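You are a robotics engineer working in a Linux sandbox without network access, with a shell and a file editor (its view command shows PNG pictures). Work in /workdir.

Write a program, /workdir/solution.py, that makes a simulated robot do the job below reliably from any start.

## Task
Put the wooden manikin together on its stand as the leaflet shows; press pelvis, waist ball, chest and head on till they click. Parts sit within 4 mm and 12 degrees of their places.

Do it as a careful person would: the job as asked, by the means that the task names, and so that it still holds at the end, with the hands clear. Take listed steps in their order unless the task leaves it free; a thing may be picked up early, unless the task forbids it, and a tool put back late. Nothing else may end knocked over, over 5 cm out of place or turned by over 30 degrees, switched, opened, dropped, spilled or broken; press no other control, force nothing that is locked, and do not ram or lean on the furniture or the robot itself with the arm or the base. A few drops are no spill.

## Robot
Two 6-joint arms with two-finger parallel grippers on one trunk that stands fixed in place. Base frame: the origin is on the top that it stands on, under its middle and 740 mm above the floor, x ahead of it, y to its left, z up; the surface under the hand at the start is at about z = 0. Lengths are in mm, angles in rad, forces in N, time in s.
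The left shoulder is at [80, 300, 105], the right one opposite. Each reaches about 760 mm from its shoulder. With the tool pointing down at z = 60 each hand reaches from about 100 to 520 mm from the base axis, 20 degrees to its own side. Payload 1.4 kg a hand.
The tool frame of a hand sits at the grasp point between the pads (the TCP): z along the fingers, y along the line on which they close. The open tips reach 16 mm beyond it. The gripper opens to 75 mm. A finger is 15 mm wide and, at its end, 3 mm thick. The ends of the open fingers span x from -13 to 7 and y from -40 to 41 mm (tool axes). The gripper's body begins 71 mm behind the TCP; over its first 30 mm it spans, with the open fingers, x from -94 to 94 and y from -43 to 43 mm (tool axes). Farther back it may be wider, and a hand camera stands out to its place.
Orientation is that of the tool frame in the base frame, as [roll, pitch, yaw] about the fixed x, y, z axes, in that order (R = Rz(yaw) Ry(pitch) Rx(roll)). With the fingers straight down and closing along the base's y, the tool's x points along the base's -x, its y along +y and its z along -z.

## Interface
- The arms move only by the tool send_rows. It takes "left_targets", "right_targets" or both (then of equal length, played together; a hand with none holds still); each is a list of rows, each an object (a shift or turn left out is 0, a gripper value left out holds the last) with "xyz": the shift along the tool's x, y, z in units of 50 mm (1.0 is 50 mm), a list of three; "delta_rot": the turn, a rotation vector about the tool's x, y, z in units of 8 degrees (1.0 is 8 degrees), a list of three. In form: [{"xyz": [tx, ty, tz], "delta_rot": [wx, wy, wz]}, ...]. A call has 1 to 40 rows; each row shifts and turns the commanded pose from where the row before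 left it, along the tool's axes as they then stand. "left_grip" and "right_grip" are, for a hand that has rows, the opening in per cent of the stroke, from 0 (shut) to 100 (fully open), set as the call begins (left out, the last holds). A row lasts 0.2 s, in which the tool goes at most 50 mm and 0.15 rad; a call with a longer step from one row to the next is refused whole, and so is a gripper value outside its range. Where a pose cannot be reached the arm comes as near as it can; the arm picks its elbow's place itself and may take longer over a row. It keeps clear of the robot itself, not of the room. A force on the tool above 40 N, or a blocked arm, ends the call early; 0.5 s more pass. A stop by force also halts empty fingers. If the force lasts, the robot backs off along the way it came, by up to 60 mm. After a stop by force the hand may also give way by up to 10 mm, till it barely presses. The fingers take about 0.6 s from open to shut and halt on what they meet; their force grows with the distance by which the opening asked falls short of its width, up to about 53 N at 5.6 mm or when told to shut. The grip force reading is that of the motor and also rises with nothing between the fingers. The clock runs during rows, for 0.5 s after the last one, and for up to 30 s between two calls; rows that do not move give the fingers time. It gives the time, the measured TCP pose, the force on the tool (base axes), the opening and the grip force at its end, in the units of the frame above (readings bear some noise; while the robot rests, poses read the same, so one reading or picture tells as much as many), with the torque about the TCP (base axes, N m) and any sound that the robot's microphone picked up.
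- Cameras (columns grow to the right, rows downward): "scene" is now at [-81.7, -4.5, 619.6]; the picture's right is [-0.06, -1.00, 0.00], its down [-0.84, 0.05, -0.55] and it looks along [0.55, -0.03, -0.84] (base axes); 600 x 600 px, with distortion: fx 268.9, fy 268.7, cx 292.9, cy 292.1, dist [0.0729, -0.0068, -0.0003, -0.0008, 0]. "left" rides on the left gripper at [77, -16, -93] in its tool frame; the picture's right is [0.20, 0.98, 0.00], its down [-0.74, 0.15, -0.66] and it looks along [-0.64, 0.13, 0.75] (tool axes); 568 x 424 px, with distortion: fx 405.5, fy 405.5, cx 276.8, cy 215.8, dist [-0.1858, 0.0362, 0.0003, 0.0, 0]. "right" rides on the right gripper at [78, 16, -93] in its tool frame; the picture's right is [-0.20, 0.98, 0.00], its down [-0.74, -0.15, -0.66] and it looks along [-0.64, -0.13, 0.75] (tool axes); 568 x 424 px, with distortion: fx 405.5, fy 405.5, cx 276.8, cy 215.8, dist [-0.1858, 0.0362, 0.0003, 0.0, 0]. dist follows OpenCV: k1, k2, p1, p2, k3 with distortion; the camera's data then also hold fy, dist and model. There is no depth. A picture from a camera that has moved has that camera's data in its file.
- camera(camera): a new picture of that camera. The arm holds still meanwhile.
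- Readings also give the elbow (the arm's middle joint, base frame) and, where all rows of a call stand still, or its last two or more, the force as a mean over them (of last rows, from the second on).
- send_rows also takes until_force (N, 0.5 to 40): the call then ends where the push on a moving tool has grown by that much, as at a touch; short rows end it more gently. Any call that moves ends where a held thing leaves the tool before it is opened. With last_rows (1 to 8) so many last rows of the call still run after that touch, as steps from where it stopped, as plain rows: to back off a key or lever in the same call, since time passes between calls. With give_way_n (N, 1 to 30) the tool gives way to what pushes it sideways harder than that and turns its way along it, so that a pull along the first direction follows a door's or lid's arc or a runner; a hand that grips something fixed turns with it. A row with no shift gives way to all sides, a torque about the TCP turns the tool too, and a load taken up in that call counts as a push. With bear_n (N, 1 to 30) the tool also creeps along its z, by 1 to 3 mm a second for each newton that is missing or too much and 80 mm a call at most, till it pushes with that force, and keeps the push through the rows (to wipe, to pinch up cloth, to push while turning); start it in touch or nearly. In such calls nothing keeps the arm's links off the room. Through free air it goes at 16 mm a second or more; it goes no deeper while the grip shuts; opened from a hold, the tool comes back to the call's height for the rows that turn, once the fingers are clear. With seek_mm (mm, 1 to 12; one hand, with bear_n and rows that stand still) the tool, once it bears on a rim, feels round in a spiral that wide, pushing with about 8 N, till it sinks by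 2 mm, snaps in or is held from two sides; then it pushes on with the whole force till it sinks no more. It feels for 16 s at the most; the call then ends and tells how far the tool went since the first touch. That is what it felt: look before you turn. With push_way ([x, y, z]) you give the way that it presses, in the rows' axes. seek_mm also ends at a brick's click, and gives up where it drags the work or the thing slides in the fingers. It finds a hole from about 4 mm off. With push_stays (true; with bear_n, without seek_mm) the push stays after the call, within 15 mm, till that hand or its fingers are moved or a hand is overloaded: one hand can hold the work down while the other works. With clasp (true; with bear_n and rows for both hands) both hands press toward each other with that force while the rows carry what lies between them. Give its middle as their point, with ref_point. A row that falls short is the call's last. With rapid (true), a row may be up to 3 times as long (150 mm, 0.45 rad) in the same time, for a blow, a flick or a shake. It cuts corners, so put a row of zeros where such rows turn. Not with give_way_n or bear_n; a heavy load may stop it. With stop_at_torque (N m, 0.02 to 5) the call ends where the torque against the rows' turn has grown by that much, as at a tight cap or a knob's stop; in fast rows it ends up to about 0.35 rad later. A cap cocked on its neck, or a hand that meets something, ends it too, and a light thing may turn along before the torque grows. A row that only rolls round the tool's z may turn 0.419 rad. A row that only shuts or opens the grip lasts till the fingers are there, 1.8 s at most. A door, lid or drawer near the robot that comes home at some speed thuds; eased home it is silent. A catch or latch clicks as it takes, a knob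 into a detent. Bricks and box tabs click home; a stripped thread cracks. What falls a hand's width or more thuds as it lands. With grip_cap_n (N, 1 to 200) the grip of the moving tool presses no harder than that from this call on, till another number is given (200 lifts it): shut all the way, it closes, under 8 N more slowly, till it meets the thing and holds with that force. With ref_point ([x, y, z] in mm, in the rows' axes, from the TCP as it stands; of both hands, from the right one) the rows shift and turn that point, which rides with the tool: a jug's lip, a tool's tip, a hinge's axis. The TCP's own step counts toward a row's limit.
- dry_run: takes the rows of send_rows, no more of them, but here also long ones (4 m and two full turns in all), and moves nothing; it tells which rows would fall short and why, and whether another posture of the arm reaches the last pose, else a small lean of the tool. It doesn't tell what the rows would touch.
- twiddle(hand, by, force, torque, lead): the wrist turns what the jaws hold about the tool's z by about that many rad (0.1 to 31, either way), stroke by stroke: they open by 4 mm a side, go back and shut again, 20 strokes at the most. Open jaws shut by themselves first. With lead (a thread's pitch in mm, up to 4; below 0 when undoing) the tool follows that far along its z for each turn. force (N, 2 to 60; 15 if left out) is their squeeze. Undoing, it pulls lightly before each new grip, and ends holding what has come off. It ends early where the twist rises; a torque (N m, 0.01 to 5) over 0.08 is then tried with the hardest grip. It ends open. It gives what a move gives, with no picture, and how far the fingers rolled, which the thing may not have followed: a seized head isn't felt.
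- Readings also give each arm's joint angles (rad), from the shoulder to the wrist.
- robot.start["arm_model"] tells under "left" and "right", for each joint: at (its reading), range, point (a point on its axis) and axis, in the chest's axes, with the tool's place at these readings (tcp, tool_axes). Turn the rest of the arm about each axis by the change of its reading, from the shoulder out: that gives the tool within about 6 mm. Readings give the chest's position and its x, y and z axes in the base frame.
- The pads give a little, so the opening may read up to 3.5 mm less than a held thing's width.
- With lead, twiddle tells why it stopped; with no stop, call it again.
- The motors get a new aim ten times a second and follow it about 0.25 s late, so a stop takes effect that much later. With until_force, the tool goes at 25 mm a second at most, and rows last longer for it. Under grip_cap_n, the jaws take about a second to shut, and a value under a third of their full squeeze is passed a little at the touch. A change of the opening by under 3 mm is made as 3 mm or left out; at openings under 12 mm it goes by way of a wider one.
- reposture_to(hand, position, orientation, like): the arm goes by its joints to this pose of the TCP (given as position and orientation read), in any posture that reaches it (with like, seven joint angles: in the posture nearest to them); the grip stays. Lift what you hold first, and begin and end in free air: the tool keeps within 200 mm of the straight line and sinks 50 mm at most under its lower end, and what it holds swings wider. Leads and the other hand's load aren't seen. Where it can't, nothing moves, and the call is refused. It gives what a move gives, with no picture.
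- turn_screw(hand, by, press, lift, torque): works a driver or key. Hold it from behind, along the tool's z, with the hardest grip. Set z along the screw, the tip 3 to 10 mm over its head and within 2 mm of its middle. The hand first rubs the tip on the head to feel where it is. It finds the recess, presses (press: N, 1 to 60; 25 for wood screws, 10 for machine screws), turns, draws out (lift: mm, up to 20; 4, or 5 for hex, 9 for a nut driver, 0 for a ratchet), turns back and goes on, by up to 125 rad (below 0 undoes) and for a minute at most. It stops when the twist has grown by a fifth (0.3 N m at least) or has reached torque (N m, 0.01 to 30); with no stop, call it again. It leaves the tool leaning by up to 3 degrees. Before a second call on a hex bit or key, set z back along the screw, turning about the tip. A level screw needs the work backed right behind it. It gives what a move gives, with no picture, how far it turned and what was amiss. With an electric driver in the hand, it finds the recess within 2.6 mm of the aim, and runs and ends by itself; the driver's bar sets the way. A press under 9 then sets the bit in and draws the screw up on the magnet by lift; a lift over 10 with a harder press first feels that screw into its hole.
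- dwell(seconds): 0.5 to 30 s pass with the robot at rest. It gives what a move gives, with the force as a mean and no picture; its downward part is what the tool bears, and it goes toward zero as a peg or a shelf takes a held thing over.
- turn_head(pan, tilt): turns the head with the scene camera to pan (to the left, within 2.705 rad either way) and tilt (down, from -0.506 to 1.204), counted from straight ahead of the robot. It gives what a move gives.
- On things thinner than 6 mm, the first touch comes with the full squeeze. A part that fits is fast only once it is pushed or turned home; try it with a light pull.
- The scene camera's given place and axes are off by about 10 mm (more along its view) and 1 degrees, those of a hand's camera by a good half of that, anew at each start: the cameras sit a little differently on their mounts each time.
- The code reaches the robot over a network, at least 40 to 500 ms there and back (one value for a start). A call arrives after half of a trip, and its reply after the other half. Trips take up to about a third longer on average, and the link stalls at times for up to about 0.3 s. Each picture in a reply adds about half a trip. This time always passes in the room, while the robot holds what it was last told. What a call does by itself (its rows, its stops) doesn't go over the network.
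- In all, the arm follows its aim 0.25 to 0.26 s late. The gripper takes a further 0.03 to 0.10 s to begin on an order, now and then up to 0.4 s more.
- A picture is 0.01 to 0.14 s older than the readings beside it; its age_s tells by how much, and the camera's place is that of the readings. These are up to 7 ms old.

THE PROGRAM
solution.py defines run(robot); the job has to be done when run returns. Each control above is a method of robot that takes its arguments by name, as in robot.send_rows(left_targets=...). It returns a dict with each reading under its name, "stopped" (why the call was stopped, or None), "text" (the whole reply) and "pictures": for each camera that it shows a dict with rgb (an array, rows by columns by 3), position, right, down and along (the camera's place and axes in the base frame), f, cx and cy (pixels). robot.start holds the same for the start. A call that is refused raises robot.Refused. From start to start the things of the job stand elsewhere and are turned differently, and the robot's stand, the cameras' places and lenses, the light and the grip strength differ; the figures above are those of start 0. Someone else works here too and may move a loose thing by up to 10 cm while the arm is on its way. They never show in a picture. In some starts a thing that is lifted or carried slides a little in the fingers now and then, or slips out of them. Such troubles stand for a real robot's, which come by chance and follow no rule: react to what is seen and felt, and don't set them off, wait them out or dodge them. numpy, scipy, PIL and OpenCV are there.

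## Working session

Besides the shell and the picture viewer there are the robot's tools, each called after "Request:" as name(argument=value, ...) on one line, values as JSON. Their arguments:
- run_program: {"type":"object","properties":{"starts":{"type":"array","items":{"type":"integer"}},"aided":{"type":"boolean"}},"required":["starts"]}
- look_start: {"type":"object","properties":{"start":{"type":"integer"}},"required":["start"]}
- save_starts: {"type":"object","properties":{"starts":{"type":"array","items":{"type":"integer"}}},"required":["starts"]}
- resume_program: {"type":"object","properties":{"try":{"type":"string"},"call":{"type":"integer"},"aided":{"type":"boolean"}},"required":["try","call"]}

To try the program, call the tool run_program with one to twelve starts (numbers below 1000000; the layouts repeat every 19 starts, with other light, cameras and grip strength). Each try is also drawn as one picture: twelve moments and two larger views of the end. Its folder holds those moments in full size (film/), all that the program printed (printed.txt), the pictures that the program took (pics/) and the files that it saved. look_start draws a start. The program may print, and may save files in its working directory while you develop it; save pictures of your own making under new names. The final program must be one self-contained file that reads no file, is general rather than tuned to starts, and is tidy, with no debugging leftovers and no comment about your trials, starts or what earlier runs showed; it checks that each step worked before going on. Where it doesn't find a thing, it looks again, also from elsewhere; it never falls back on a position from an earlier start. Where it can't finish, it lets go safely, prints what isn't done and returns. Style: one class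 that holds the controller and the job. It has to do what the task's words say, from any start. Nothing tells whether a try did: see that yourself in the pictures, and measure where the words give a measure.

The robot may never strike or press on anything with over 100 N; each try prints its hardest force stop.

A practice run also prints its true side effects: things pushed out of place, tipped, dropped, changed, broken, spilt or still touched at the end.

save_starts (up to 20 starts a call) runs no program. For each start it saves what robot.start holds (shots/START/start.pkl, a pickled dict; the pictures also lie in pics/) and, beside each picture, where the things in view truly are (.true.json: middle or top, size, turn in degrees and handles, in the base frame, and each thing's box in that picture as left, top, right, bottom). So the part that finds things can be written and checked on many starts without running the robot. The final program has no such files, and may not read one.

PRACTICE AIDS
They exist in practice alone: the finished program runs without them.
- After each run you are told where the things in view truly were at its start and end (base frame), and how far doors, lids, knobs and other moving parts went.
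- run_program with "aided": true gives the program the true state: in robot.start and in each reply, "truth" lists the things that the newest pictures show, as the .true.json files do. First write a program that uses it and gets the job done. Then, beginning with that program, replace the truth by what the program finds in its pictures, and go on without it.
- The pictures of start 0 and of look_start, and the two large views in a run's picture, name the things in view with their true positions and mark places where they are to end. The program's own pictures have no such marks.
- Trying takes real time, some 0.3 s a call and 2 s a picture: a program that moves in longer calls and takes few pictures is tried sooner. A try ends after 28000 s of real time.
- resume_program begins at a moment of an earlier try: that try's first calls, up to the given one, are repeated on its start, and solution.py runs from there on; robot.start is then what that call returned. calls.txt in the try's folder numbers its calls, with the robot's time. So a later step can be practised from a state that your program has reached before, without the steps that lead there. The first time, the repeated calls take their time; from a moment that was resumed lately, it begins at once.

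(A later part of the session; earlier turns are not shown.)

```bash
cd /workdir/dev; ls; wc -l src/*.py; cat src/00_head.py src/20_solids.py
```

```text
__pycache__
build.py
calib.py
carve.py
cdrv.py
chk.py
coarse.py
core0.py
design.py
devhooks.py
dims.py
drv.py
ed.py
exp
fake.py
fake2.py
fitkin.py
fitkin2.py
fitkin3.py
fitshape.py
kin.py
lg.sh
meas.py
mon.sh
off.py
pics.py
resume.txt
sfm.py
shapes.py
sheet.py
sol.py
src
t1.py
t10.py
t11.py
t12.py
t13.py
t14.py
t15.py
t16.py
t17.py
t18.py
t19.py
t2.py
t20.py
t21.py
t22.py
t3.py
t4.py
t5.py
t6.py
t7.py
t8.py
t9.py
tip.py
    95 src/00_head.py
   140 src/10_arm.py
   124 src/20_solids.py
   192 src/25_kinds.py
   112 src/30_pictures.py
   184 src/40_edges.py
   240 src/50_core.py
   305 src/60_seeing.py
   169 src/70_planning.py
   177 src/80_handling.py
    92 src/90_job.py
  1830 total
"""Puts the wooden drawing manikin together on its stand.

Lengths are in mm, angles in rad. A pose is a 4 x 4 matrix. A part's own frame has its origin in the
middle of its underside and its z along its length.
"""
from contextlib import suppress
from itertools import combinations, product
from types import SimpleNamespace as Record

import cv2
import numpy as np
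from scipy import ndimage, sparse
from scipy.sparse.csgraph import connected_components
from scipy.spatial import ConvexHull, cKDTree
from scipy.spatial.distance import cdist
from scipy.spatial.transform import Rotation

HANDS = ("left", "right")
SIDE = {"left": 1.0, "right": -1.0}
OTHER = {"left": "right", "right": "left"}
UP = np.array([0.0, 0.0, 1.0])


# ---------------------------------------------------------------- poses

def turn(vector):
    """The rotation matrix of a rotation vector, or of each of several."""
    return Rotation.from_rotvec(np.asarray(vector, float)).as_matrix()


def turn_vector(matrix):
    return Rotation.from_matrix(matrix).as_rotvec()


def about(axis, angle):
    """The rotation matrix about axis 0, 1 or 2, for an angle or an array of angles."""
    angle = np.asarray(angle, float)
    i, j = (axis + 1) % 3, (axis + 2) % 3
    matrix = np.zeros(angle.shape + (3, 3))
    matrix[..., axis, axis] = 1
    matrix[..., i, i] = matrix[..., j, j] = np.cos(angle)
    matrix[..., j, i] = np.sin(angle)
    matrix[..., i, j] = -np.sin(angle)
    return matrix


def make_pose(rotation=np.eye(3), position=(0, 0, 0)):
    rotation, position = np.asarray(rotation, float), np.asarray(position, float)
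    pose = np.zeros(np.broadcast_shapes(rotation.shape[:-2], position.shape[:-1]) + (4, 4))
    pose[..., :3, :3], pose[..., :3, 3], pose[..., 3, 3] = rotation, position, 1
    return pose


def shift(vector):
    return make_pose(position=vector)


def inverse(pose):
    back = np.swapaxes(pose[..., :3, :3], -1, -2)
    return make_pose(back, -(back @ pose[..., :3, 3:])[..., 0])


def carry(pose, points):
    """Points given in a pose's frame, in the frame that the pose is given in."""
    origin = pose[:3, 3] if pose.ndim == 2 else pose[..., None, :3, 3]
    return np.asarray(points, float) @ np.swapaxes(pose[..., :3, :3], -1, -2) + origin


def nudge(pose, step):
    """The pose shifted by step[:3] and turned about its own origin by step[3:], both in the base axes."""
    return make_pose(turn(step[3:]) @ pose[:3, :3], pose[:3, 3] + step[:3])


def deviation(pose, reference):
    """The nudge that takes the reference to the pose."""
    return np.r_[pose[:3, 3] - reference[:3, 3], turn_vector(pose[:3, :3] @ reference[:3, :3].T)]


def unit(vector):
    vector = np.asarray(vector, float)
    return vector / np.maximum(np.linalg.norm(vector, axis=-1, keepdims=True), 1e-12)


def cross_matrix(vector):
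    return np.cross(np.eye(3), np.asarray(vector, float)[..., None, :])


def angle_between(a, b):
    return np.arccos(np.clip(np.sum(unit(a) * unit(b), -1), -1, 1))


def heading_of(pose):
    return np.arctan2(pose[1, 0], pose[0, 0])




# ---------------------------------------------------------------- solids

def solid(points, stuff=None):
    """The convex hull of some points. Its outline is looked for in pictures only if it has a stuff."""
    points = np.asarray(points, float)
    hull = ConvexHull(points)
    points = points[hull.vertices]
    middle = (points.min(0) + points.max(0)) / 2
    return Record(points=points, planes=np.unique(hull.equations.round(5), axis=0), stuff=stuff,
                  middle=middle, radius=np.linalg.norm(points - middle, axis=1).max())


def block(xs, ys, zs, stuff=None):
    return solid(list(product(xs, ys, zs)), stuff)


def bevelled(xs, ys, zs, stuff, bevel=0.7):
    ends = np.array([xs, ys, zs])
    return solid([corner for face in np.eye(3) for corner in product(*ends + np.outer(1 - face, (bevel, -bevel)))], stuff)


def loft(rows, stuff=None, at=(0, 0, 0), power=2.0, corners=32):
    """A solid round about z, from rows of (z, radius) or (z, half depth, half width); a higher power is squarer."""
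    angles = np.arange(corners) * 2 * np.pi / corners
    ring = np.c_[np.cos(angles), np.sin(angles)]
    ring *= (1 + (np.pi / corners) ** 2 / 3) / np.linalg.norm(ring, power, axis=1, keepdims=True)
    return solid(np.concatenate([np.c_[ring * row[1:], np.full(corners, row[0])] for row in rows]) + at, stuff)


def ball(middle, radius, low, high, stuff, at=(0, 0, 0)):
    """A ball on the z axis, cut flat at two heights."""
    angles = np.linspace(*np.arcsin(np.clip((np.array([low, high]) - middle) / radius, -0.99, 0.99)), 9)
    return loft(np.c_[middle + radius * np.sin(angles), radius * np.cos(angles)], stuff, at, corners=24)


def skin(pieces, spacing):
    """Points about that far apart all over some solids."""
    found = []
    for piece in pieces:
        corners = piece.points[ConvexHull(piece.points).simplices]
        steps = int(np.linalg.norm(corners - np.roll(corners, 1, 1), axis=2).max() / spacing * 2) + 1
        shares = np.array([(i, j, steps - i - j) for i in range(steps + 1) for j in range(steps + 1 - i)]) / steps
        found.append((shares @ corners).reshape(-1, 3))
    found = np.concatenate(found)
    return found[np.unique(np.round(found / spacing), axis=0, return_index=True)[1]]


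def as_balls(points, radius):
    return np.c_[points, np.full(len(points), radius)]


def bundle(pieces, margins):
    """Solids, each grown by a margin, in the form that distance_to takes."""
    planes = [piece.planes - [0, 0, 0, margin] for piece, margin in zip(pieces, margins)]
    return np.concatenate(planes).astype(np.float32), np.cumsum([0] + [len(p) for p in planes[:-1]])


def distance_to(bundled, points):
    planes, starts = bundled
    return np.maximum.reduceat(planes[:, :3] @ points.astype(np.float32).T + planes[:, 3:], starts).min(0)


# ---------------------------------------------------------------- the hand

def finger_piece(rows):
    """A piece of the finger on the tool's +y side, from rows of (z, lowest x, highest x, thickness)."""
    return solid([(x, y, z) for z, low, high, thick in rows for x in (low, high) for y in (0, thick)])


FINGER = [finger_piece([(16, -6, 6, 3), (-12, -32, 7, 7)]),
          finger_piece([(-12, -32, 7, 7), (-32, -50, 8, 15), (-65, -50, 9, 27)]),
          finger_piece([(-32, -50, -49, 15), (-52, -95, -49, 22), (-65, -95, -49, 27)])]
PALM = [block((-96, 9), (-43, 43), (-63, -88)),
        loft([(-88, 31), (-190, 31)], at=(-44, 0, 0), corners=8),
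        block((-96, -60), (-25, 25), (-88, -114)),
        block((-116, -10), (-36, 36), (-138, -202)),
        solid([(x, y + dy, z + dz) for x, y, z in ((-14, 8, -122), (85, 16, -110))
               for dy in (-6, 6) for dz in (-7, 7)]),
        block((70, 103), (2, 32), (-92, -124))]
FINGER_BUNDLE = bundle(FINGER, (0, 1, 3))
PALM_BUNDLE = bundle(PALM, [5] * len(PALM))
FINGER_CORNERS = np.concatenate([piece.points for piece in FINGER])
PALM_CORNERS = np.concatenate([piece.points for piece in PALM])
HAND_MIDDLE, HAND_HALF = np.array([[-7.0], [0.0], [-95.0]]), np.array([[115.0], [68.0], [112.0]])
OPEN_GAP, LEAST_GAP, AMPLE_ROOM = 75.0, 13.0, 12.0
ARM_BALLS = ([(1, (0, 0, z), 55) for z in (110, 160, 210, 264)]
             + [(2, (-60, 0, z), 48) for z in (40, 90, 140, 190, 245)] + [(3, (0, 0, 40), 46), (3, (0, 0, 74), 46)])


def hand_distance(hand, points, gap):
    """How far points given in the tool frame are from the hand."""
    x, y, z = points.T
    return np.minimum(distance_to(FINGER_BUNDLE, np.c_[x, np.abs(y) - gap / 2, z]),
                      distance_to(PALM_BUNDLE, np.c_[x, -SIDE[hand] * y, z]))


def hand_room(hand, tool, gap, balls):
    """How far the hand is from some rows of (x, y, z, radius), as long as that is not ample."""
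    local = tool[:3, :3].T @ (balls[:, :3] - tool[:3, 3]).T
    near = (np.abs(local - HAND_MIDDLE) - HAND_HALF).max(0) < balls[:, 3] + AMPLE_ROOM
    return (hand_distance(hand, local[:, near].T, gap) - balls[near, 3]).min(initial=AMPLE_ROOM)


def hand_corners(hand, tools, gaps):
    """The corners of the fingers and those of the rest of the hand, for each tool pose."""
    finger = FINGER_CORNERS + np.multiply.outer(gaps, [(0, 0.5, 0)])
    return (carry(tools, np.concatenate([finger, finger * (1, -1, 1)], -2)),
            carry(tools, PALM_CORNERS * (1, -SIDE[hand], 1)))


def own_room(hand, links):
    """For each of some postures, how far the open hand is from its own arm's foot and upper arm."""
    steps = np.outer([0, 30, 60, 90], UP)
    points = np.concatenate([carry(links[0], -steps), carry(links[1], steps)], 1)
    distances = hand_distance(hand, carry(inverse(links[-1]), points).reshape(-1, 3), OPEN_GAP).reshape(-1, 8)
    return np.minimum((distances - np.repeat([57, 40], 4)).min(1), (inverse(links[0]) @ links[4])[:, 0, 3] - 50)


def arm_balls(links):
    """The middles of balls that cover the arm's links, and their radii."""
    middles = np.stack([(links[link] @ np.r_[place, 1])[..., :3] for link, place, _ in ARM_BALLS], -2)
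    return middles, np.array([radius for _, _, radius in ARM_BALLS], float)
```

```bash
cd /workdir/dev; cat src/25_kinds.py src/30_pictures.py
```

```text
# ---------------------------------------------------------------- the kit

BOARD_HALF, BOARD_TOP = np.array([250.0, 310.0]), 9.0
# The leaflet's face lies at x = foot + lean * z from the board's middle.
LEAFLET_FOOT, LEAFLET_LEAN, LEAFLET_HALF, LEAFLET_TOP = 43.0, 0.73, 212.0, 280.0
BOARD_PINS = np.array([(-100, 178), (-100, 118), (-180, 178), (-180, 118), (-180, -122), (-180, -193)])
LEG_SPREAD, ARM_SPREAD, PEG_LENGTH, ROD_TOP = 19.0, 22.0, 10.8, 168.6
LIMB = make_pose(about(0, 0.128), (0, 20.8, -0.9))                # an arm's shoulder, from the top of its pin
ARM_DROOP = make_pose(about(0, -0.05), (0, 0, 0.3))               # how an arm hangs in the play of its pin


def wood(heights, *radii, **options):
    return loft(np.column_stack([heights, *radii]), "wood", **options)


def peg(base, radius=2.28, length=PEG_LENGTH):
    return loft([(base + 0.05, radius), (base + length - 1, radius), (base + length, radius - 0.7)], "steel", corners=16)


def hole(middle, radius):
    return loft([(-0.1, radius), (-0.02, radius)], "hole", (0, middle, 0), corners=12)


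def square(middle, half, heights, stuff):
    return block((-half, half), (middle - half, middle + half), heights, stuff)


def sole():
    arc = np.linspace(0, np.pi / 2, 7)
    return solid([(way * (end - radius + (radius - bevel) * np.cos(a)), side * (9.3 - radius + (radius - bevel) * np.sin(a)), z)
                  for z, bevel in ((0, 0.7), (0.7, 0), (9.4, 0), (10.1, 0.7))
                  for way, end, radius in ((-1, 33.4, 8.1), (1, 11.8, 5.5)) for side in (1, -1) for a in arc], "wood")


def arm_pieces():
    """A bridge with a square pin under it, and the limb that hangs from its end."""
    limb = [ball(0, 9.3, -10, 10, "wood"), wood([-4, -19.9, -35.7, -51.5], [7.3, 8.3, 7.4, 5.7], corners=20),
            ball(-54.5, 6.4, -58.5, -50.5, "wood"), wood([-57.5, -70.8, -84.2, -97.5], [5.8, 6.8, 5.2, 4.2], corners=20),
            wood([-96.5, -105.7, -115, -120.8], [4.9, 7.6, 6.4, 2.7], [3.8, 4.2, 3.6, 1.5], corners=20)]
    return [bevelled((-6.2, 6.2), (-4.2, 20.8), (0, 6.2), "wood"), bevelled((-3, 3), (-3, 3), (-10.5, 1), "steel"),
            *(solid(carry(LIMB, piece.points), "wood") for piece in limb)]


def make_grasps(points, lines):
    """Tool poses round lines of (place, heading, width, worth) along which the fingers may close on a thing."""
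    angles, depths = (part.ravel() for part in np.meshgrid(np.radians(np.arange(0, 360, 6)), [1, 5, 8, 11]))
    holds = np.interp(depths, [1, 5, 8, 11], [0, -0.1, -0.5, -1.2])
    poses, widths, worth = [np.zeros((0, 4, 4))], [], []
    for place, heading, width, value in lines:
        frame = make_pose(about(2, np.radians(heading)), place)
        local = carry(inverse(frame), points)
        local = local[(np.abs(local[:, 1]) > width / 2) | (np.linalg.norm(local, axis=1) > 50)]
        tools = make_pose(about(1, angles)) @ shift(np.outer(-depths, UP))
        rooms = hand_distance("left", carry(inverse(tools), local).reshape(-1, 3), width + 1)
        clear = rooms.reshape(len(tools), -1).min(1, initial=1) > 0
        poses.append(frame @ tools[clear])
        widths += [width] * clear.sum()
        worth += list(value + holds[clear])
    return Record(poses=np.concatenate(poses), widths=np.array(widths), worth=np.array(worth))


def make_kind(name, pieces, height, symmetry=1, rests=(), lines=(), tight=0.0):
    """A kind of thing. Its symmetry about z is 1, 2 or 0 for round; its rests are (axis, degrees) from upright.

    A part that is pressed on till it clicks is tight on its peg over the last so many millimetres.
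    """
    points = np.concatenate([piece.points for piece in pieces])
    low, high = points.min(0), points.max(0)
    fine, spins, core = skin(pieces, 4), symmetry or 30, None
    if rests:
        core = np.stack(np.meshgrid(*map(np.arange, low + 1, high, [4] * 3)), -1).reshape(-1, 3)
        core = core[distance_to(bundle(pieces, [0] * len(pieces)), core) < 0]
    return Record(name=name, pieces=pieces, height=height, symmetry=symmetry, tight=tight, points=points,
                  middle=(low + high) / 2, radius=np.linalg.norm(points - (low + high) / 2, axis=1).max(),
                  rests=[about(axis, np.radians(degrees)) for axis, degrees in rests],
                  spins=make_pose(about(2, np.arange(spins) * 2 * np.pi / spins)),
                  wooden=np.array([piece.stuff == "wood" for piece in pieces]),
                  core=core, skin=fine, rough_skin=skin(pieces, 9), grasps=make_grasps(fine, lines))


FOOT = make_kind("foot", [sole(), ball(15.6, 7.7, 10.1, 20.1, "wood"), peg(20.1, 2.2)], 20.1,
                 rests=[(0, 0), (0, 90), (0, -90), (1, 90), (1, -150)],
                 lines=[((x, 0, z), heading + flip, width, value - 0.2 * (z - 6)) for z in (6, 9, 12) for flip in (0, 180)
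                        for x, heading, width, value in ((-21, 0, 18.6, 1), (-8, 0, 18.6, 1.2), (-10.8, 90, 45.2, 0.8))]
                 + [((0, 0, z), heading, 4.4, 0.2 - 0.15 * (z - 26)) for z in (26, 29) for heading in range(0, 360, 15)])
SHIN = make_kind("shin", [wood(np.linspace(0, 47.5, 7), [6.4, 7.3, 8.45, 9.45, 10.35, 10.2, 8.7]),
                          ball(52.6, 8.7, 47.5, 58.1, "wood"), peg(58.1)], 58.1, 0,
                 rests=[(1, 0), (1, 84)], lines=[((0, 0, 35), 0, 20.8, 0)])
THIGH = make_kind("thigh", [wood(np.linspace(0, 52, 7), [7.75, 9.5, 10.7, 11.9, 13.05, 13.0, 11.0]),
                            ball(55.3, 10.4, 52, 62.1, "wood"), peg(62.1)], 62.1, 0,
                  rests=[(1, 0), (1, 82)], lines=[((0, 0, 39), 0, 26.2, 0)])
PELVIS = make_kind("pelvis", [wood([0, 3.1, 8.4, 15, 21.8, 27.4, 31.1], [14.3, 17.7, 19.1, 18.9, 17.6, 14.7, 11.7],
                                   [25.7, 28.7, 30.7, 30.7, 28.5, 24, 19.4], power=2.75, corners=48),
                              peg(31.1, length=9.9), hole(0, 2.2), hole(LEG_SPREAD, 3), hole(-LEG_SPREAD, 3)], 31.1, 2, tight=2.5,
                   rests=[(1, 0), (1, 25), (1, 90), (1, 140)],
                   lines=[((0, 0, z), heading, width, worth - 0.1 * (z - 11))
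                          for z in (11, 15) for heading, width, worth in ((90, 38.2, 0), (0, 61.4, -0.5))])
WAIST = make_kind("waist ball", [ball(11.4, 15, 0, 22.2, "wood"), peg(22.2)], 22.2, 0, tight=2.5,
                  rests=[(1, 0), (1, 70), (1, 125)], lines=[((0, 0, 11.4), 0, 30, 0), ((0, 0, 14.5), 0, 30, -0.4)])
CHEST = make_kind("chest", [wood([0, 8.8, 17.6, 27, 36.3, 44.6, 51.9], [12, 15, 16.7, 18.5, 19.2, 19.4, 17.8],
                                 [19.1, 23.5, 26.2, 29.1, 30.3, 31.3, 28.9], power=2.75, corners=48),
                            peg(51.9),
                            *(square(y, 3.1, (51.9, 52), "hole") for y in (ARM_SPREAD, -ARM_SPREAD))], 51.9, 2, tight=2.5,
                  rests=[(1, 0), (1, 85), (1, 145), (0, 75)],
                  lines=[((0, 0, 39), 90, 38.8, 0), ((0, 0, 42), 0, 62.6, -0.3)])
HEAD = make_kind("head", [wood([9.9, 15.6, 21.3, 27.8, 34.3, 40.4, 45, 48], [8.1, 11.6, 13.8, 15.4, 15.8, 14.6, 11.4, 6.4]),
                          wood([0, 10.9], [7.6, 7.6], corners=24)], 48, 0, tight=8.4,
                 rests=[(1, 0), (1, 77), (1, 100)], lines=[((0, 0, 32.5), 0, 31.6, 0)])
ARM = make_kind("arm", arm_pieces(), 9, rests=[(1, 90), (1, -90)],
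                lines=[(carry(LIMB, UP * z), heading, width, worth - 0.6 * abs(np.cos(np.radians(heading))))
                       for z, width, worth in ((0, 18.6, 0), (-20, 16.6, -0.3))
                       for heading in range(0, 360, 15)])
STAND = make_kind("stand", [loft([(0, 59.8), (13.9, 59.8), (17.8, 55.9)], "black", corners=72),
                            loft([(17.8, 1.85), (ROD_TOP, 1.85)], "steel", corners=12),
                            *(square(y, 2.8, (17.8, 25.8), "steel") for y in (LEG_SPREAD, -LEG_SPREAD))], 17.8, 2)
POST = make_kind("post", [square(0, 7.8, (0, 134), "wood")], 134)
LOOSE_KINDS = (FOOT, FOOT, SHIN, SHIN, THIGH, THIGH, PELVIS, WAIST, CHEST, HEAD)


def joined(kind, other, pose):
    """The kind that a thing becomes when another is fixed to it at a pose."""
    more = [solid(carry(pose, piece.points), piece.stuff) for piece in other.pieces if piece.middle[2] > 0 or piece.stuff != "hole"]
    return make_kind(kind.name, kind.pieces + more, kind.height)


def make_thing(kind, pose=None):
    """A thing in the room. Its pose is None while it is not known where it is."""
    return Record(identity=object(), kind=kind, pose=pose, support=0.0, seen=0, stopovers=0)


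def expect(thing, spreads, pose=None, frame=None):
    """Says where the next fit expects a thing, with the spreads of its place (x and y, z) and turn (tilt, yaw).

    The spreads hold at the thing's origin in the base axes, or else in the given frame.
    """
    flat, height, tilt, yaw = spreads
    thing.pose = thing.prior = thing.pose if pose is None else pose
    frame = shift(thing.pose[:3, 3]) if frame is None else frame
    change = np.kron(np.eye(2), frame[:3, :3].T)
    change[:3, 3:] = frame[:3, :3].T @ cross_matrix(thing.pose[:3, 3] - frame[:3, 3])
    thing.firmness = change.T / np.array([flat, flat, height, tilt, tilt, yaw]) ** 2 @ change
    return thing


def upright(pose, height):
    return make_pose(about(2, heading_of(pose)), (*pose[:2, 3], height))


def middle_of(thing):
    return carry(thing.pose, thing.kind.middle)


def resting(kind, rotation, place):
    """The pose of a thing that rests, so turned, on a place."""
    return make_pose(rotation, place - np.r_[(rotation @ kind.middle)[:2], (kind.points @ rotation[2]).min()])


def nearest_spin(kind, pose, like):
    """Of the poses in which a thing looks as it does in this one, the one that is turned most like another."""
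    if kind.symmetry:
        poses = pose @ kind.spins
        return poses[(poses[:, :3, :3] * like[:3, :3]).sum((1, 2)).argmax()]
    return make_pose(turn(np.cross(like[:3, 2], pose[:3, 2]) / np.sinc(angle_between(like[:3, 2], pose[:3, 2]) / np.pi))
                     @ like[:3, :3], pose[:3, 3])


def make_seats():
    """The parts' seats in the leaflet's order. A seat's pose, in the stand's frame, is None till it is filled."""
    def seat(name, kind, under, offset=0.0, lead=PEG_LENGTH):
        return Record(name=name, kind=kind, under=under, offset=offset, lead=lead, pose=None)

    base = Record(kind=STAND, pose=np.eye(4))
    feet = [seat(hand + " foot", FOOT, base, SIDE[hand] * LEG_SPREAD, 8.0) for hand in HANDS]
    shins = [seat(hand + " shin", SHIN, foot) for hand, foot in zip(HANDS, feet)]
    thighs = [seat(hand + " thigh", THIGH, shin) for hand, shin in zip(HANDS, shins)]
    pelvis = seat("pelvis", PELVIS, thighs[0])
    waist = seat("waist ball", WAIST, pelvis)
    chest = seat("chest", CHEST, waist)
    arms = [seat(hand + " arm", ARM, chest, SIDE[hand] * ARM_SPREAD) for hand in HANDS]
    return [*feet, *shins, *thighs, pelvis, waist, chest, *arms, seat("head", HEAD, chest)]


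def seat_on_stand(seat):
    """Where a part belongs in the stand's frame, going by the part that it rests on. The pelvis goes by the rod."""
    pose = seat.under.pose @ shift((0, seat.offset, seat.under.kind.height))
    if seat.kind is PELVIS:
        return shift(UP * pose[2, 3])
    if seat.offset:
        return pose @ make_pose(about(2, np.pi * (seat.kind is ARM and seat.offset < 0)))
    return pose @ make_pose(about(2, -heading_of(pose)))


# ---------------------------------------------------------------- pictures

# Every picture is redrawn as this camera without distortion would have taken it.
FOCAL, WIDTH, HEIGHT = 420.0, 720, 540
CENTRE = np.array([WIDTH, HEIGHT]) / 2


def straighten(picture):
    """The picture without distortion, and which of its pixels are filled."""
    lens = np.array([[picture["f"], 0, picture["cx"]], [0, picture["fy"], picture["cy"]], [0, 0, 1]])
    ideal = np.array([[FOCAL, 0, CENTRE[0]], [0, FOCAL, CENTRE[1]], [0, 0, 1]])
    across, down = cv2.initUndistortRectifyMap(lens, np.asarray(picture["dist"], float), None, ideal,
                                               (WIDTH, HEIGHT), cv2.CV_32FC1)
    rgb = np.ascontiguousarray(picture["rgb"], np.uint8)
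    filled = (across > 2) & (down > 2) & (across < rgb.shape[1] - 3) & (down < rgb.shape[0] - 3)
    return cv2.remap(rgb, across, down, cv2.INTER_CUBIC, borderMode=cv2.BORDER_REPLICATE), filled


def project(camera, points):
    """The pixels and depths of points."""
    local = (points - camera[:3, 3]) @ camera[:3, :3]
    return local[..., :2] / np.maximum(local[..., 2:], 1) * FOCAL + CENTRE, local[..., 2]


def pixel_change(camera, points):
    """How the pixels of points change as the points shift."""
    local = ((points - camera[..., :3, 3])[:, None] @ camera[..., :3, :3])[:, 0]
    depth = np.maximum(local[:, 2], 20)[:, None, None]
    slope = np.concatenate([np.broadcast_to(np.eye(2), (len(local), 2, 2)), -local[:, :2, None] / depth], 2)
    return FOCAL / depth * slope @ np.swapaxes(camera[..., :3, :3], -1, -2)


def look_up(image, pixels):
    """An image's values at some pixels; zero outside it."""
    pixels = np.clip(pixels, -9, 9999).astype(np.float32)
    flat = pixels.reshape(-1, 2)
    rows = np.resize(flat, (len(flat) // 1000 + 1, 1000, 2))
    values = cv2.remap(image, rows, None, cv2.INTER_LINEAR)
    return values.reshape((-1,) + image.shape[2:])[:len(flat)].reshape(pixels.shape[:-1] + image.shape[2:])


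def feature_tracks(views):
    """Spots that several views share, as view numbers, spot numbers and pixels."""
    sift, found = cv2.SIFT_create(nfeatures=2000, contrastThreshold=0.012), []
    for view in views:
        keys, looks = sift.detectAndCompute(cv2.cvtColor(view.rgb, cv2.COLOR_RGB2GRAY), view.filled.astype(np.uint8))
        small = [i for i, key in enumerate(keys) if key.size < 12]
        looks = looks[small] if small else np.zeros((0, 128), np.float32)
        found.append((np.array([keys[i].pt for i in small]) - 0.25, np.sqrt(looks / (looks.sum(1, keepdims=True) + 1))))
    starts = np.cumsum([0] + [len(pixels) for pixels, _ in found])
    pairs = [np.zeros((2, 0), int)]
    for i, j in combinations(range(len(views)), 2):
        if views[i].pose[:3, 2] @ views[j].pose[:3, 2] < 0.6 or min(len(found[i][0]), len(found[j][0])) < 20:
            continue
        likeness = found[i][1] @ found[j][1].T
        best, (second, first) = likeness.argmax(1), np.partition(likeness, -2, axis=1)[:, -2:].T
        mutual = likeness.argmax(0)[best] == np.arange(len(best))
        on_fingers = np.abs(found[i][0] - found[j][0][best]).max(1) < 3
        mine = np.nonzero((1 - first < 0.5 * (1 - second)) & mutual & ~on_fingers)[0]
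        if len(mine) < 15:
            continue
        agreed = cv2.findEssentialMat(found[i][0][mine], found[j][0][best[mine]], FOCAL, tuple(CENTRE),
                                      cv2.RANSAC, 0.999, 1.0)[1]
        if agreed is not None and np.count_nonzero(agreed) >= 15:
            mine = mine[agreed.ravel() > 0]
            pairs.append(np.array([starts[i] + mine, starts[j] + best[mine]]))
    pairs = np.concatenate(pairs, axis=1)
    graph = sparse.coo_matrix((np.ones(pairs.shape[1]), tuple(pairs)), shape=(starts[-1],) * 2)
    spot = connected_components(graph, directed=False)[1]
    seen_in = np.repeat(np.arange(len(views)), np.diff(starts))
    count = np.bincount(spot)
    once_each = np.bincount(np.unique(np.c_[spot, seen_in], axis=0)[:, 0]) == count
    keep = ((count >= 3) & once_each)[spot]
    pixels = np.concatenate([pixels.reshape(-1, 2) for pixels, _ in found])
    return Record(view=seen_in[keep], spot=np.unique(spot[keep], return_inverse=True)[1], pixels=pixels[keep])


def triangulate(cameras, tracks):
    rays = unit((cameras[tracks.view, :3, :3] @ np.c_[(tracks.pixels - CENTRE) / FOCAL,
                                                      np.ones(len(tracks.view))][..., None])[..., 0])
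    across = np.eye(3) - rays[:, :, None] * rays[:, None, :]
    count = tracks.spot.max() + 1
    left, right = np.zeros((count, 3, 3)), np.zeros((count, 3, 1))
    np.add.at(left, tracks.spot, across)
    np.add.at(right, tracks.spot, across @ cameras[tracks.view, :3, 3:])
    return np.linalg.solve(left + 1e-6 * np.eye(3), right)[..., 0]


def track_equations(cameras, tracks, tolerance):
    """The normal equations that shared spots give for nudges of the cameras, and the spots' median miss."""
    camera, places = cameras[tracks.view], triangulate(cameras, tracks)
    for _ in range(3):
        lever = places[tracks.spot] - camera[:, :3, 3]
        local = (lever[:, None] @ camera[:, :3, :3])[:, 0]
        miss = local[:, :2] / np.maximum(local[:, 2:], 20) * FOCAL + CENTRE - tracks.pixels
        weight = (local[:, 2] > 50) / np.sqrt(1 + (miss ** 2).sum(1) / tolerance ** 2) / max(0.4, tolerance / 3)
        by_place = pixel_change(camera, places[tracks.spot]) * weight[:, None, None]
        weighed = (miss * weight[:, None])[..., None]
        firmness, pull = np.zeros((len(places), 3, 3)), np.zeros((len(places), 3, 1))
        np.add.at(firmness, tracks.spot, by_place.transpose(0, 2, 1) @ by_place)
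        np.add.at(pull, tracks.spot, by_place.transpose(0, 2, 1) @ weighed)
        looseness = np.linalg.inv(firmness + 1e-6 * np.eye(3))
        places = places - (looseness @ pull)[..., 0]
    rows = np.arange(len(miss) + 1)
    by_camera = sparse.bsr_matrix((np.concatenate([-by_place, by_place @ cross_matrix(lever)], 2), tracks.view, rows),
                                  shape=(2 * len(miss), 6 * len(cameras))).tocsr()
    shared = by_camera.T @ sparse.bsr_matrix((by_place, tracks.spot, rows), shape=(2 * len(miss), 3 * len(places)))
    eased = shared @ sparse.bsr_matrix((looseness, np.arange(len(places)), np.arange(len(places) + 1)))
    return ((by_camera.T @ by_camera - eased @ shared.T).toarray(), by_camera.T @ weighed.ravel() - eased @ pull.ravel(),
            np.median(np.linalg.norm(miss, axis=1)))
```

```bash
cd /workdir/dev; cat src/10_arm.py src/40_edges.py
```

```text
# ---------------------------------------------------------------- the arm

SHOULDER, UPPER_ARM, FOREARM, FOREARM_BEND, WRIST = 20.0, 264.0, 252.25, 0.2401, 74.0
TCP_OFFSET = np.array([44.0, 0.0, 166.2])
JOINT_LOW = np.array([-2.583, -1.536, 0.45, -1.536, 0.035, -2.059])
JOINT_HIGH = np.array([3.019, 2.059, 3.054, 1.536, 3.107, 2.059])
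JOINT_LEVERS = np.array([450.0, 450.0, 400.0, 270.0, 220.0, 140.0])
JOINT_SAG = np.radians([0, 0.04, 0.08, 0.24, 0.7, 0])             # per N m of load
JOINT_STIFFNESS = np.array([80, 80, 80, 10, 10, 10]) * 1e3       # N mm per rad
JOINT_PLAY = np.radians([0.115, 0.01, 0, 0, 0.055, 0.02])
LINK_MASSES = ((1, 1.47, (0, 0, 132)), (2, 0.98, (-30, 0, 122)), (3, 0.47, (0, 0, 37)),
               (4, 0.4, (0, 0, 10)), (5, 0.7, (-34, 0, -96)))

# An arm's errors: its camera's shift and turn on the mount, the joints' zeros, its foot's shift and lean.
ERROR_SPREAD = np.r_[4, 4, 8, [0.012] * 3, [0.03] * 6, [7] * 3, 0.005, 0.015]
ERROR_COUNT = len(ERROR_SPREAD)


def arm_foot(hand):
    return np.array([60.0, 300.0 * SIDE[hand], 105.0])


def link_poses(hand, joints):
    """The poses of the six links; the last is the tool's."""
    q, side = np.moveaxis(np.asarray(joints, float), -1, 0), SIDE[hand]
    steps = ((about(2, -side * q[0]), arm_foot(hand)),
             (about(1, q[1]), (SHOULDER, 0, 0)),
             (about(1, q[2]), (0, 0, UPPER_ARM)),
             (about(1, q[3]), (-FOREARM * np.sin(FOREARM_BEND), 0, FOREARM * np.cos(FOREARM_BEND))),
             (about(0, -side * (q[4] - np.pi / 2)), (0, 0, WRIST)),
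             (about(2, -side * q[5]), (0, 0, 0)))
    poses = [np.eye(4)]
    for rotation, position in steps:
        poses.append(poses[-1] @ make_pose(rotation, position))
    return poses[1:-1] + [poses[-1] @ shift(TCP_OFFSET)]


def joint_axes(hand, links):
    """Each joint's direction and a point on it."""
    side = SIDE[hand]
    ways = [links[i][..., :3, axis] * sign
            for i, (axis, sign) in enumerate(((2, -side), (1, 1), (1, 1), (1, 1), (0, -side), (2, -side)))]
    return np.stack(ways, -2), np.stack([links[i][..., :3, 3] for i in (0, 1, 2, 3, 4, 4)], -2)


def solve_joints(hand, pose):
    """The joint angles that give a tool pose; nan where it is too far."""
    rotation, side = pose[..., :3, :3], SIDE[hand]
    wrist = pose[..., :3, 3] - rotation @ TCP_OFFSET - arm_foot(hand)
    heading = np.arctan2(wrist[..., 1], wrist[..., 0])
    local = about(2, -heading) @ rotation
    pitch = (np.arctan2(local[..., 0, 2], local[..., 2, 2]) + 0.8) % (2 * np.pi) - 0.8
    swing = np.arcsin(np.clip(-local[..., 1, 2], -1, 1))
    out = np.hypot(wrist[..., 0], wrist[..., 1]) - SHOULDER - WRIST * np.sin(pitch)
    up = wrist[..., 2] - WRIST * np.cos(pitch)
    cosine = (out ** 2 + up ** 2 - UPPER_ARM ** 2 - FOREARM ** 2) / (2 * UPPER_ARM * FOREARM)
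    bend = np.arccos(np.where(np.abs(cosine) <= 1, cosine, np.nan))
    lean = np.arctan2(out, up) - np.arctan2(FOREARM * np.sin(bend), UPPER_ARM + FOREARM * np.cos(bend))
    rest = about(0, -swing) @ about(1, -pitch) @ local
    roll = np.arctan2(rest[..., 1, 0], rest[..., 0, 0])
    elbow = bend + FOREARM_BEND
    return np.stack([-side * heading, lean, elbow, pitch - lean - elbow, np.pi / 2 - side * swing, -side * roll], -1)


def joint_room(joints):
    """How far the joint nearest to its end is from it; negative where the pose is out of reach."""
    return np.nan_to_num(np.minimum(joints - JOINT_LOW, JOINT_HIGH - joints).min(-1), nan=-1.0)


def sag(hand, joints):
    """How far the joints give under the arm's own weight."""
    links = link_poses(hand, joints)
    ways, points = joint_axes(hand, links)
    torque = 0.0
    for link, mass, middle in LINK_MASSES:
        lever = (links[link] @ np.r_[middle, 1])[..., None, :3] - points
        torque = torque + (np.cross(lever, UP * -9.81e-3 * mass) * ways).sum(-1) * (np.arange(6) <= link)
    return JOINT_SAG * torque


def foot_error(hand, errors):
    return make_pose(turn(np.r_[errors[15:], 0]), arm_foot(hand) + errors[12:15]) @ shift(-arm_foot(hand))


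def true_links(hand, joints, play, errors):
    """Where the links truly are at these joint readings."""
    angles = joints + errors[6:12] + sag(hand, joints) - JOINT_PLAY * play
    foot = foot_error(hand, errors)
    return [foot @ link for link in link_poses(hand, angles)]


def true_camera(hand, joints, play, errors, mount):
    """Where the hand's camera truly is, and how that changes with each of the arm's errors."""
    links = true_links(hand, joints, play, errors)
    pose = links[-1] @ mount @ make_pose(turn(errors[3:6]), errors[:3])
    ways, points = joint_axes(hand, links)
    change = np.zeros((6, ERROR_COUNT))
    change[:3, :3] = change[3:, 3:6] = pose[:3, :3]
    change[:, 6:12] = np.r_[np.cross(ways, pose[:3, 3] - points).T, ways.T]
    change[:3, 12:15] = np.eye(3)
    change[:, 15:] = np.r_[-cross_matrix(pose[:3, 3] - arm_foot(hand)), np.eye(3)][:, :2]
    return pose, change


def joint_span(a, b):
    """About how far the hand goes between two sets of joint angles."""
    return np.linalg.norm((a - b) * JOINT_LEVERS, axis=-1)


def connect(start, goal, is_free, chance):
    """Joint angles from start to goal with free straight lines between them, by a random tree from each; or None."""
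    if is_free(start, goal):
        return [start, goal]
    trees = [[[start]], [[goal]]]
    for attempt in range(300):
        mine, theirs = trees[attempt % 2], trees[1 - attempt % 2]
        sample = mine[0][0] + (goal - start) * chance.uniform(-0.3, 0.3) * (attempt > 5)
        sample[1] -= chance.uniform(0.1, 0.6)
        sample = np.clip(sample + chance.normal(0, min(0.01 * attempt, 0.5), 6), JOINT_LOW + 0.12, JOINT_HIGH - 0.12)
        branch = min(mine, key=lambda way: joint_span(way[-1], sample))
        if is_free(branch[-1], sample):
            mine.append(branch + [sample])
            for other in sorted(theirs, key=lambda way: joint_span(way[-1], sample))[:2]:
                if is_free(sample, other[-1]):
                    return tighten((mine[-1] + other[::-1])[::-1 if attempt % 2 else 1], is_free, chance)
    return None


def tighten(path, is_free, chance):
    """The path with its corners drawn in as far as it stays free."""
    for _ in range(30):
        if len(path) > 2:
            k = chance.integers(1, len(path) - 1)
            before, corner, after = path[k - 1:k + 2]
            drawn = corner + ((before + after) / 2 - corner) * chance.uniform(0, 1) * (chance.random(6) < 0.6)
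            if len(path) > 3 and is_free(before, after):
                del path[k]
            elif is_free(before, drawn) and is_free(drawn, after):
                path[k] = drawn
    return path


# ---------------------------------------------------------------- outlines

EDGE_SPACING = 4.0
TONE_MIX = np.array([[0.3, 0.5, 0.2], [1.3, -1.3, 0], [0.55, 0.55, -1.1]], np.float32)


def outline(camera, piece, spacing=EDGE_SPACING):
    """Points on a solid's outline and its outward normals in the picture. The camera is in the solid's frame."""
    pixels, depth = project(camera, piece.points)
    if depth.min() < 15 or (pixels.max(0) < 0).any() or (pixels.min(0) > (WIDTH, HEIGHT)).any():
        return np.zeros((0, 3)), np.zeros((0, 2))
    ring = cv2.convexHull(pixels.astype(np.float32), returnPoints=False)[:, 0]
    following = np.roll(ring, -1)
    sides = pixels[following] - pixels[ring]
    lengths = np.linalg.norm(sides, axis=1)
    ends = np.cumsum(lengths)
    places = np.arange(spacing / 2, ends[-1], spacing)
    k = np.searchsorted(ends, places)
    share = ((ends[k] - places) / lengths[k])[:, None]
    points = piece.points[ring[k]] * share + piece.points[following[k]] * (1 - share)
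    return points, sides[k, ::-1] * (1, -1) / lengths[k, None]


def hidden_by(piece, eye, points, margin):
    """Which points a solid, grown by a margin, hides from the eye. All is in the solid's frame."""
    ways = points - eye
    along = np.clip(ways @ (piece.middle - eye) / (ways ** 2).sum(1), 0, 1)
    hidden = np.linalg.norm(eye + along[:, None] * ways - piece.middle, axis=1) < piece.radius + margin
    if hidden.any():
        rates = ways[hidden] @ piece.planes[:, :3].T + 1e-12
        crossing = (margin - piece.planes @ np.r_[eye, 1]) / rates
        hidden[hidden] = np.where(rates < 0, crossing, 0).max(1) < np.where(rates > 0, crossing, 1).min(1).clip(max=1)
    return hidden


def hand_screens(hand, tool, gap, palm=PALM[:1]):
    """A hand as rows of (solid, pose, margin, owner), for what it hides."""
    fingers = [(piece, tool @ np.diag([1, side, 1, 1]) @ shift((0, gap / 2, 0)), 1.2, None)
               for side in (1, -1) for piece in FINGER]
    return fingers + [(piece, tool @ np.diag([1, -SIDE[hand], 1, 1]), 3.0, None) for piece in palm]


def visible_edges(view, thing, screens, spacing=EDGE_SPACING):
    """The points of a thing's outline that the view shows, in the thing's frame."""
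    camera = inverse(thing.pose) @ view.pose
    pieces = thing.kind.pieces
    outlines = [outline(camera, piece, spacing) for piece in pieces]
    points, normals = (np.concatenate(parts) for parts in zip(*outlines))
    piece_of = np.repeat(np.arange(len(pieces)), [len(part) for part, _ in outlines])
    world = carry(thing.pose, points)
    seen = look_up(view.usable, project(view.pose, world)[0]) > 0.99 if len(points) else np.zeros(0, bool)
    if seen.any():
        for k, piece in enumerate(pieces):
            others = seen & (piece_of != k)
            seen[others] = ~hidden_by(piece, camera[:3, 3], points[others], 0.0)
        eye, middle = view.pose[:3, 3], carry(thing.pose, thing.kind.middle)
        along = np.clip((screens.middles - eye) @ (middle - eye) / np.sum((middle - eye) ** 2), 0, 1)
        aside = np.linalg.norm(eye + along[:, None] * (middle - eye) - screens.middles, axis=1)
        for k in np.nonzero(aside < screens.radii + thing.kind.radius)[0]:
            piece, back, margin, owner = screens.rows[k]
            if owner is not thing:
                seen[seen] = ~hidden_by(piece, carry(back, eye), carry(back, world[seen]), margin)
    points, normals, piece_of = points[seen], normals[seen], piece_of[seen]
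    inner = np.zeros(len(points), bool)
    for k, piece in enumerate(pieces):
        if piece.stuff == "wood":
            inner[piece_of != k] |= hidden_by(piece, camera[:3, 3], 2 * points[piece_of != k] - camera[:3, 3], 0.3)
    wooden = thing.kind.wooden[piece_of]
    keep = ~(inner & wooden)
    return Record(points=points[keep], normals=normals[keep], piece=piece_of[keep], wooden=wooden[keep])


def gather_screens(rows):
    return Record(rows=[(piece, inverse(pose), margin, owner) for piece, pose, margin, owner in rows],
                  middles=np.array([carry(pose, piece.middle) for piece, pose, _, _ in rows]),
                  radii=np.array([piece.radius + margin for piece, _, margin, _ in rows]))


def match_edges(view, pixels, normals, wooden, reach):
    """How far along each normal the picture's edge lies, and how sure that is, from 0 to 1."""
    steps = np.arange(-np.ceil(2 * reach) - 4, np.ceil(2 * reach) + 5)
    lines = pixels[:, None] + steps[:, None] * normals[:, None]
    aside = normals[:, None, ::-1] * (1.3, -1.3)
    tones = sum(look_up(view.tones, lines + k * aside) for k in (-1, 0, 1)) / 3
    slope = np.linalg.norm(tones[:, 2:, :3] - tones[:, :-2, :3], axis=2)
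    strength = slope / (tones[:, 1:-1, 0] + 25)
    inside, outside = tones[:, :-6, 3], tones[:, 6:, 3]
    fitting = np.where(wooden[:, None], (0.1 + inside) * (1.1 - 0.7 * outside * (outside > inside - 0.2)), 1.0)
    peak = (slope[:, 2:-2] >= slope[:, 1:-3]) & (slope[:, 2:-2] >= slope[:, 3:-1])
    sureness = peak * fitting * strength[:, 2:-2] ** 2 / (strength[:, 2:-2] ** 2 + 0.13 ** 2)
    best = (sureness * np.exp(-0.5 * (steps[3:-3] / (reach + 0.5)) ** 2)).argmax(1)
    rows = np.arange(len(best))
    before, at, after = (slope[rows, best + k] for k in (1, 2, 3))
    between = 0.5 * (before - after) / np.minimum(before - 2 * at + after, -1e-6)
    return steps[3:-3][best] + np.clip(between, -0.5, 0.5), sureness[rows, best].clip(max=1)


def measure_edges(view, thing, edge, reach):
    """Matches an outline's points. Gives how their misses change with nudges of the thing and of the view."""
    world = carry(thing.pose, edge.points)
    edge.miss, edge.sure = match_edges(view, project(view.pose, world)[0], edge.normals, edge.wooden, reach)
    way = (edge.normals[:, None] @ pixel_change(view.pose, world))[:, 0]
    return np.c_[way, np.cross(world - thing.pose[:3, 3], way), -way, -np.cross(world - view.pose[:3, 3], way)]


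# ---------------------------------------------------------------- colours and volumes

VOXEL = 3.0
# Planes that bound the wood's colour in (log red/green, log green/blue, log brightness).
WOOD_BOUNDS = np.array([[-3, 63, 6, -10.2], [-70, 94, 4.6, -6.1], [40, 18, 1.4, -2.4], [-55, 26, -0.8, 9.6]], np.float32)


def white_of(views):
    """The tint of the palest things that a camera has seen."""
    colours = np.concatenate([view.rgb[::6, ::6][view.filled[::6, ::6]] for view in views]).astype(np.float32) + 1
    colours = colours[colours.max(1) < 245]
    colours = colours[colours.min(1) >= np.percentile(colours.min(1), 88)]
    return np.median(colours / colours.mean(1, keepdims=True), 0)


def soft_step(value):
    return 0.5 + 0.5 * np.tanh(value / 2)


def woodiness(rgb):
    """From 0 to 1, how much each pixel looks like the manikin's wood."""
    red, green, blue = np.moveaxis(np.log(cv2.GaussianBlur(rgb, (0, 0), 1.0) + 4), -1, 0)
    colour = np.dstack([red - green, green - blue, green - 4.7])
    return soft_step(colour @ WOOD_BOUNDS[:, :3].T + WOOD_BOUNDS[:, 3]).prod(2)


def darkness(view):
    """From 0 to 1, how much each pixel looks like the stand's dark grey."""
    light, red, yellow = np.moveaxis(cv2.GaussianBlur(view.tones[..., :3], (0, 0), 2), -1, 0)
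    return soft_step((0.1 - np.hypot(red, yellow.clip(min=0)) / (light + 10)) / 0.02) * soft_step((130 - light) / 10)


def make_grid(xs, ys, zs):
    return np.stack(np.meshgrid(xs, ys, zs, indexing="ij"), -1).astype(np.float32)


def covered_by(camera, placed, grow):
    """The pixels that some (solid, pose) cover, and those within some pixels of them."""
    covered = np.zeros((HEIGHT, WIDTH), np.uint8)
    for piece, pose in placed:
        pixels, depth = project(camera, carry(pose, piece.points))
        if depth.min() > 5:
            cv2.fillConvexPoly(covered, cv2.convexHull(pixels.round().astype(np.int32)), 1)
    return cv2.dilate(covered, np.ones((2 * grow + 1,) * 2))


def mean_in_views(views, maps, masks, grid):
    """For each point, the mean of some maps over the views that show it; zero if fewer than two do."""
    points = grid.reshape(-1, 3)
    sums, alive = np.zeros((len(points), 2), np.float32), np.arange(len(points))
    for view, values, mask in zip(views, maps, masks):
        if len(alive):
            pixels, depth = project(view.prior.astype(np.float32), points[alive])
            sums[alive] += look_up(cv2.merge([values * mask, mask]), pixels) * (depth > 30)[:, None]
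            alive = alive[sums[alive, 1] - 4 * sums[alive, 0] < 2.5]
    return (sums[:, 0] / (sums[:, 1] + 0.3) * (sums[:, 1] > 1.5)).reshape(grid.shape[:-1])


def wood_volume(views, masks, grid):
    return mean_in_views(views, [view.tones[..., 3] for view in views], masks, grid) ** 2


def find_disc(views, near):
    """The place of the stand's dark disc near a point."""
    xs, ys = (np.arange(-160, 160, 4.0) + place for place in near[:2])
    grid = make_grid(xs, ys, [BOARD_TOP + STAND.height])
    dark = mean_in_views(views, map(darkness, views), [view.open for view in views], grid)[..., 0]
    radius = np.hypot(*np.mgrid[-18:19, -18:19]) * 4
    i, j = np.unravel_index(ndimage.correlate(dark, (radius < 58) - 1.0 * ((radius > 62) & (radius < 72))).argmax(), dark.shape)
    return np.array([xs[i], ys[j], BOARD_TOP])


def nearest_views(views, point, count):
    """The nearest views that show a point."""
    shown = [(project(view.pose, point), view) for view in views]
    shown = [(depth, view) for (pixel, depth), view in shown if depth > 30 and look_up(view.open, pixel) > 0.5]
    return [view for _, view in sorted(shown, key=lambda row: row[0])[:count]]
```

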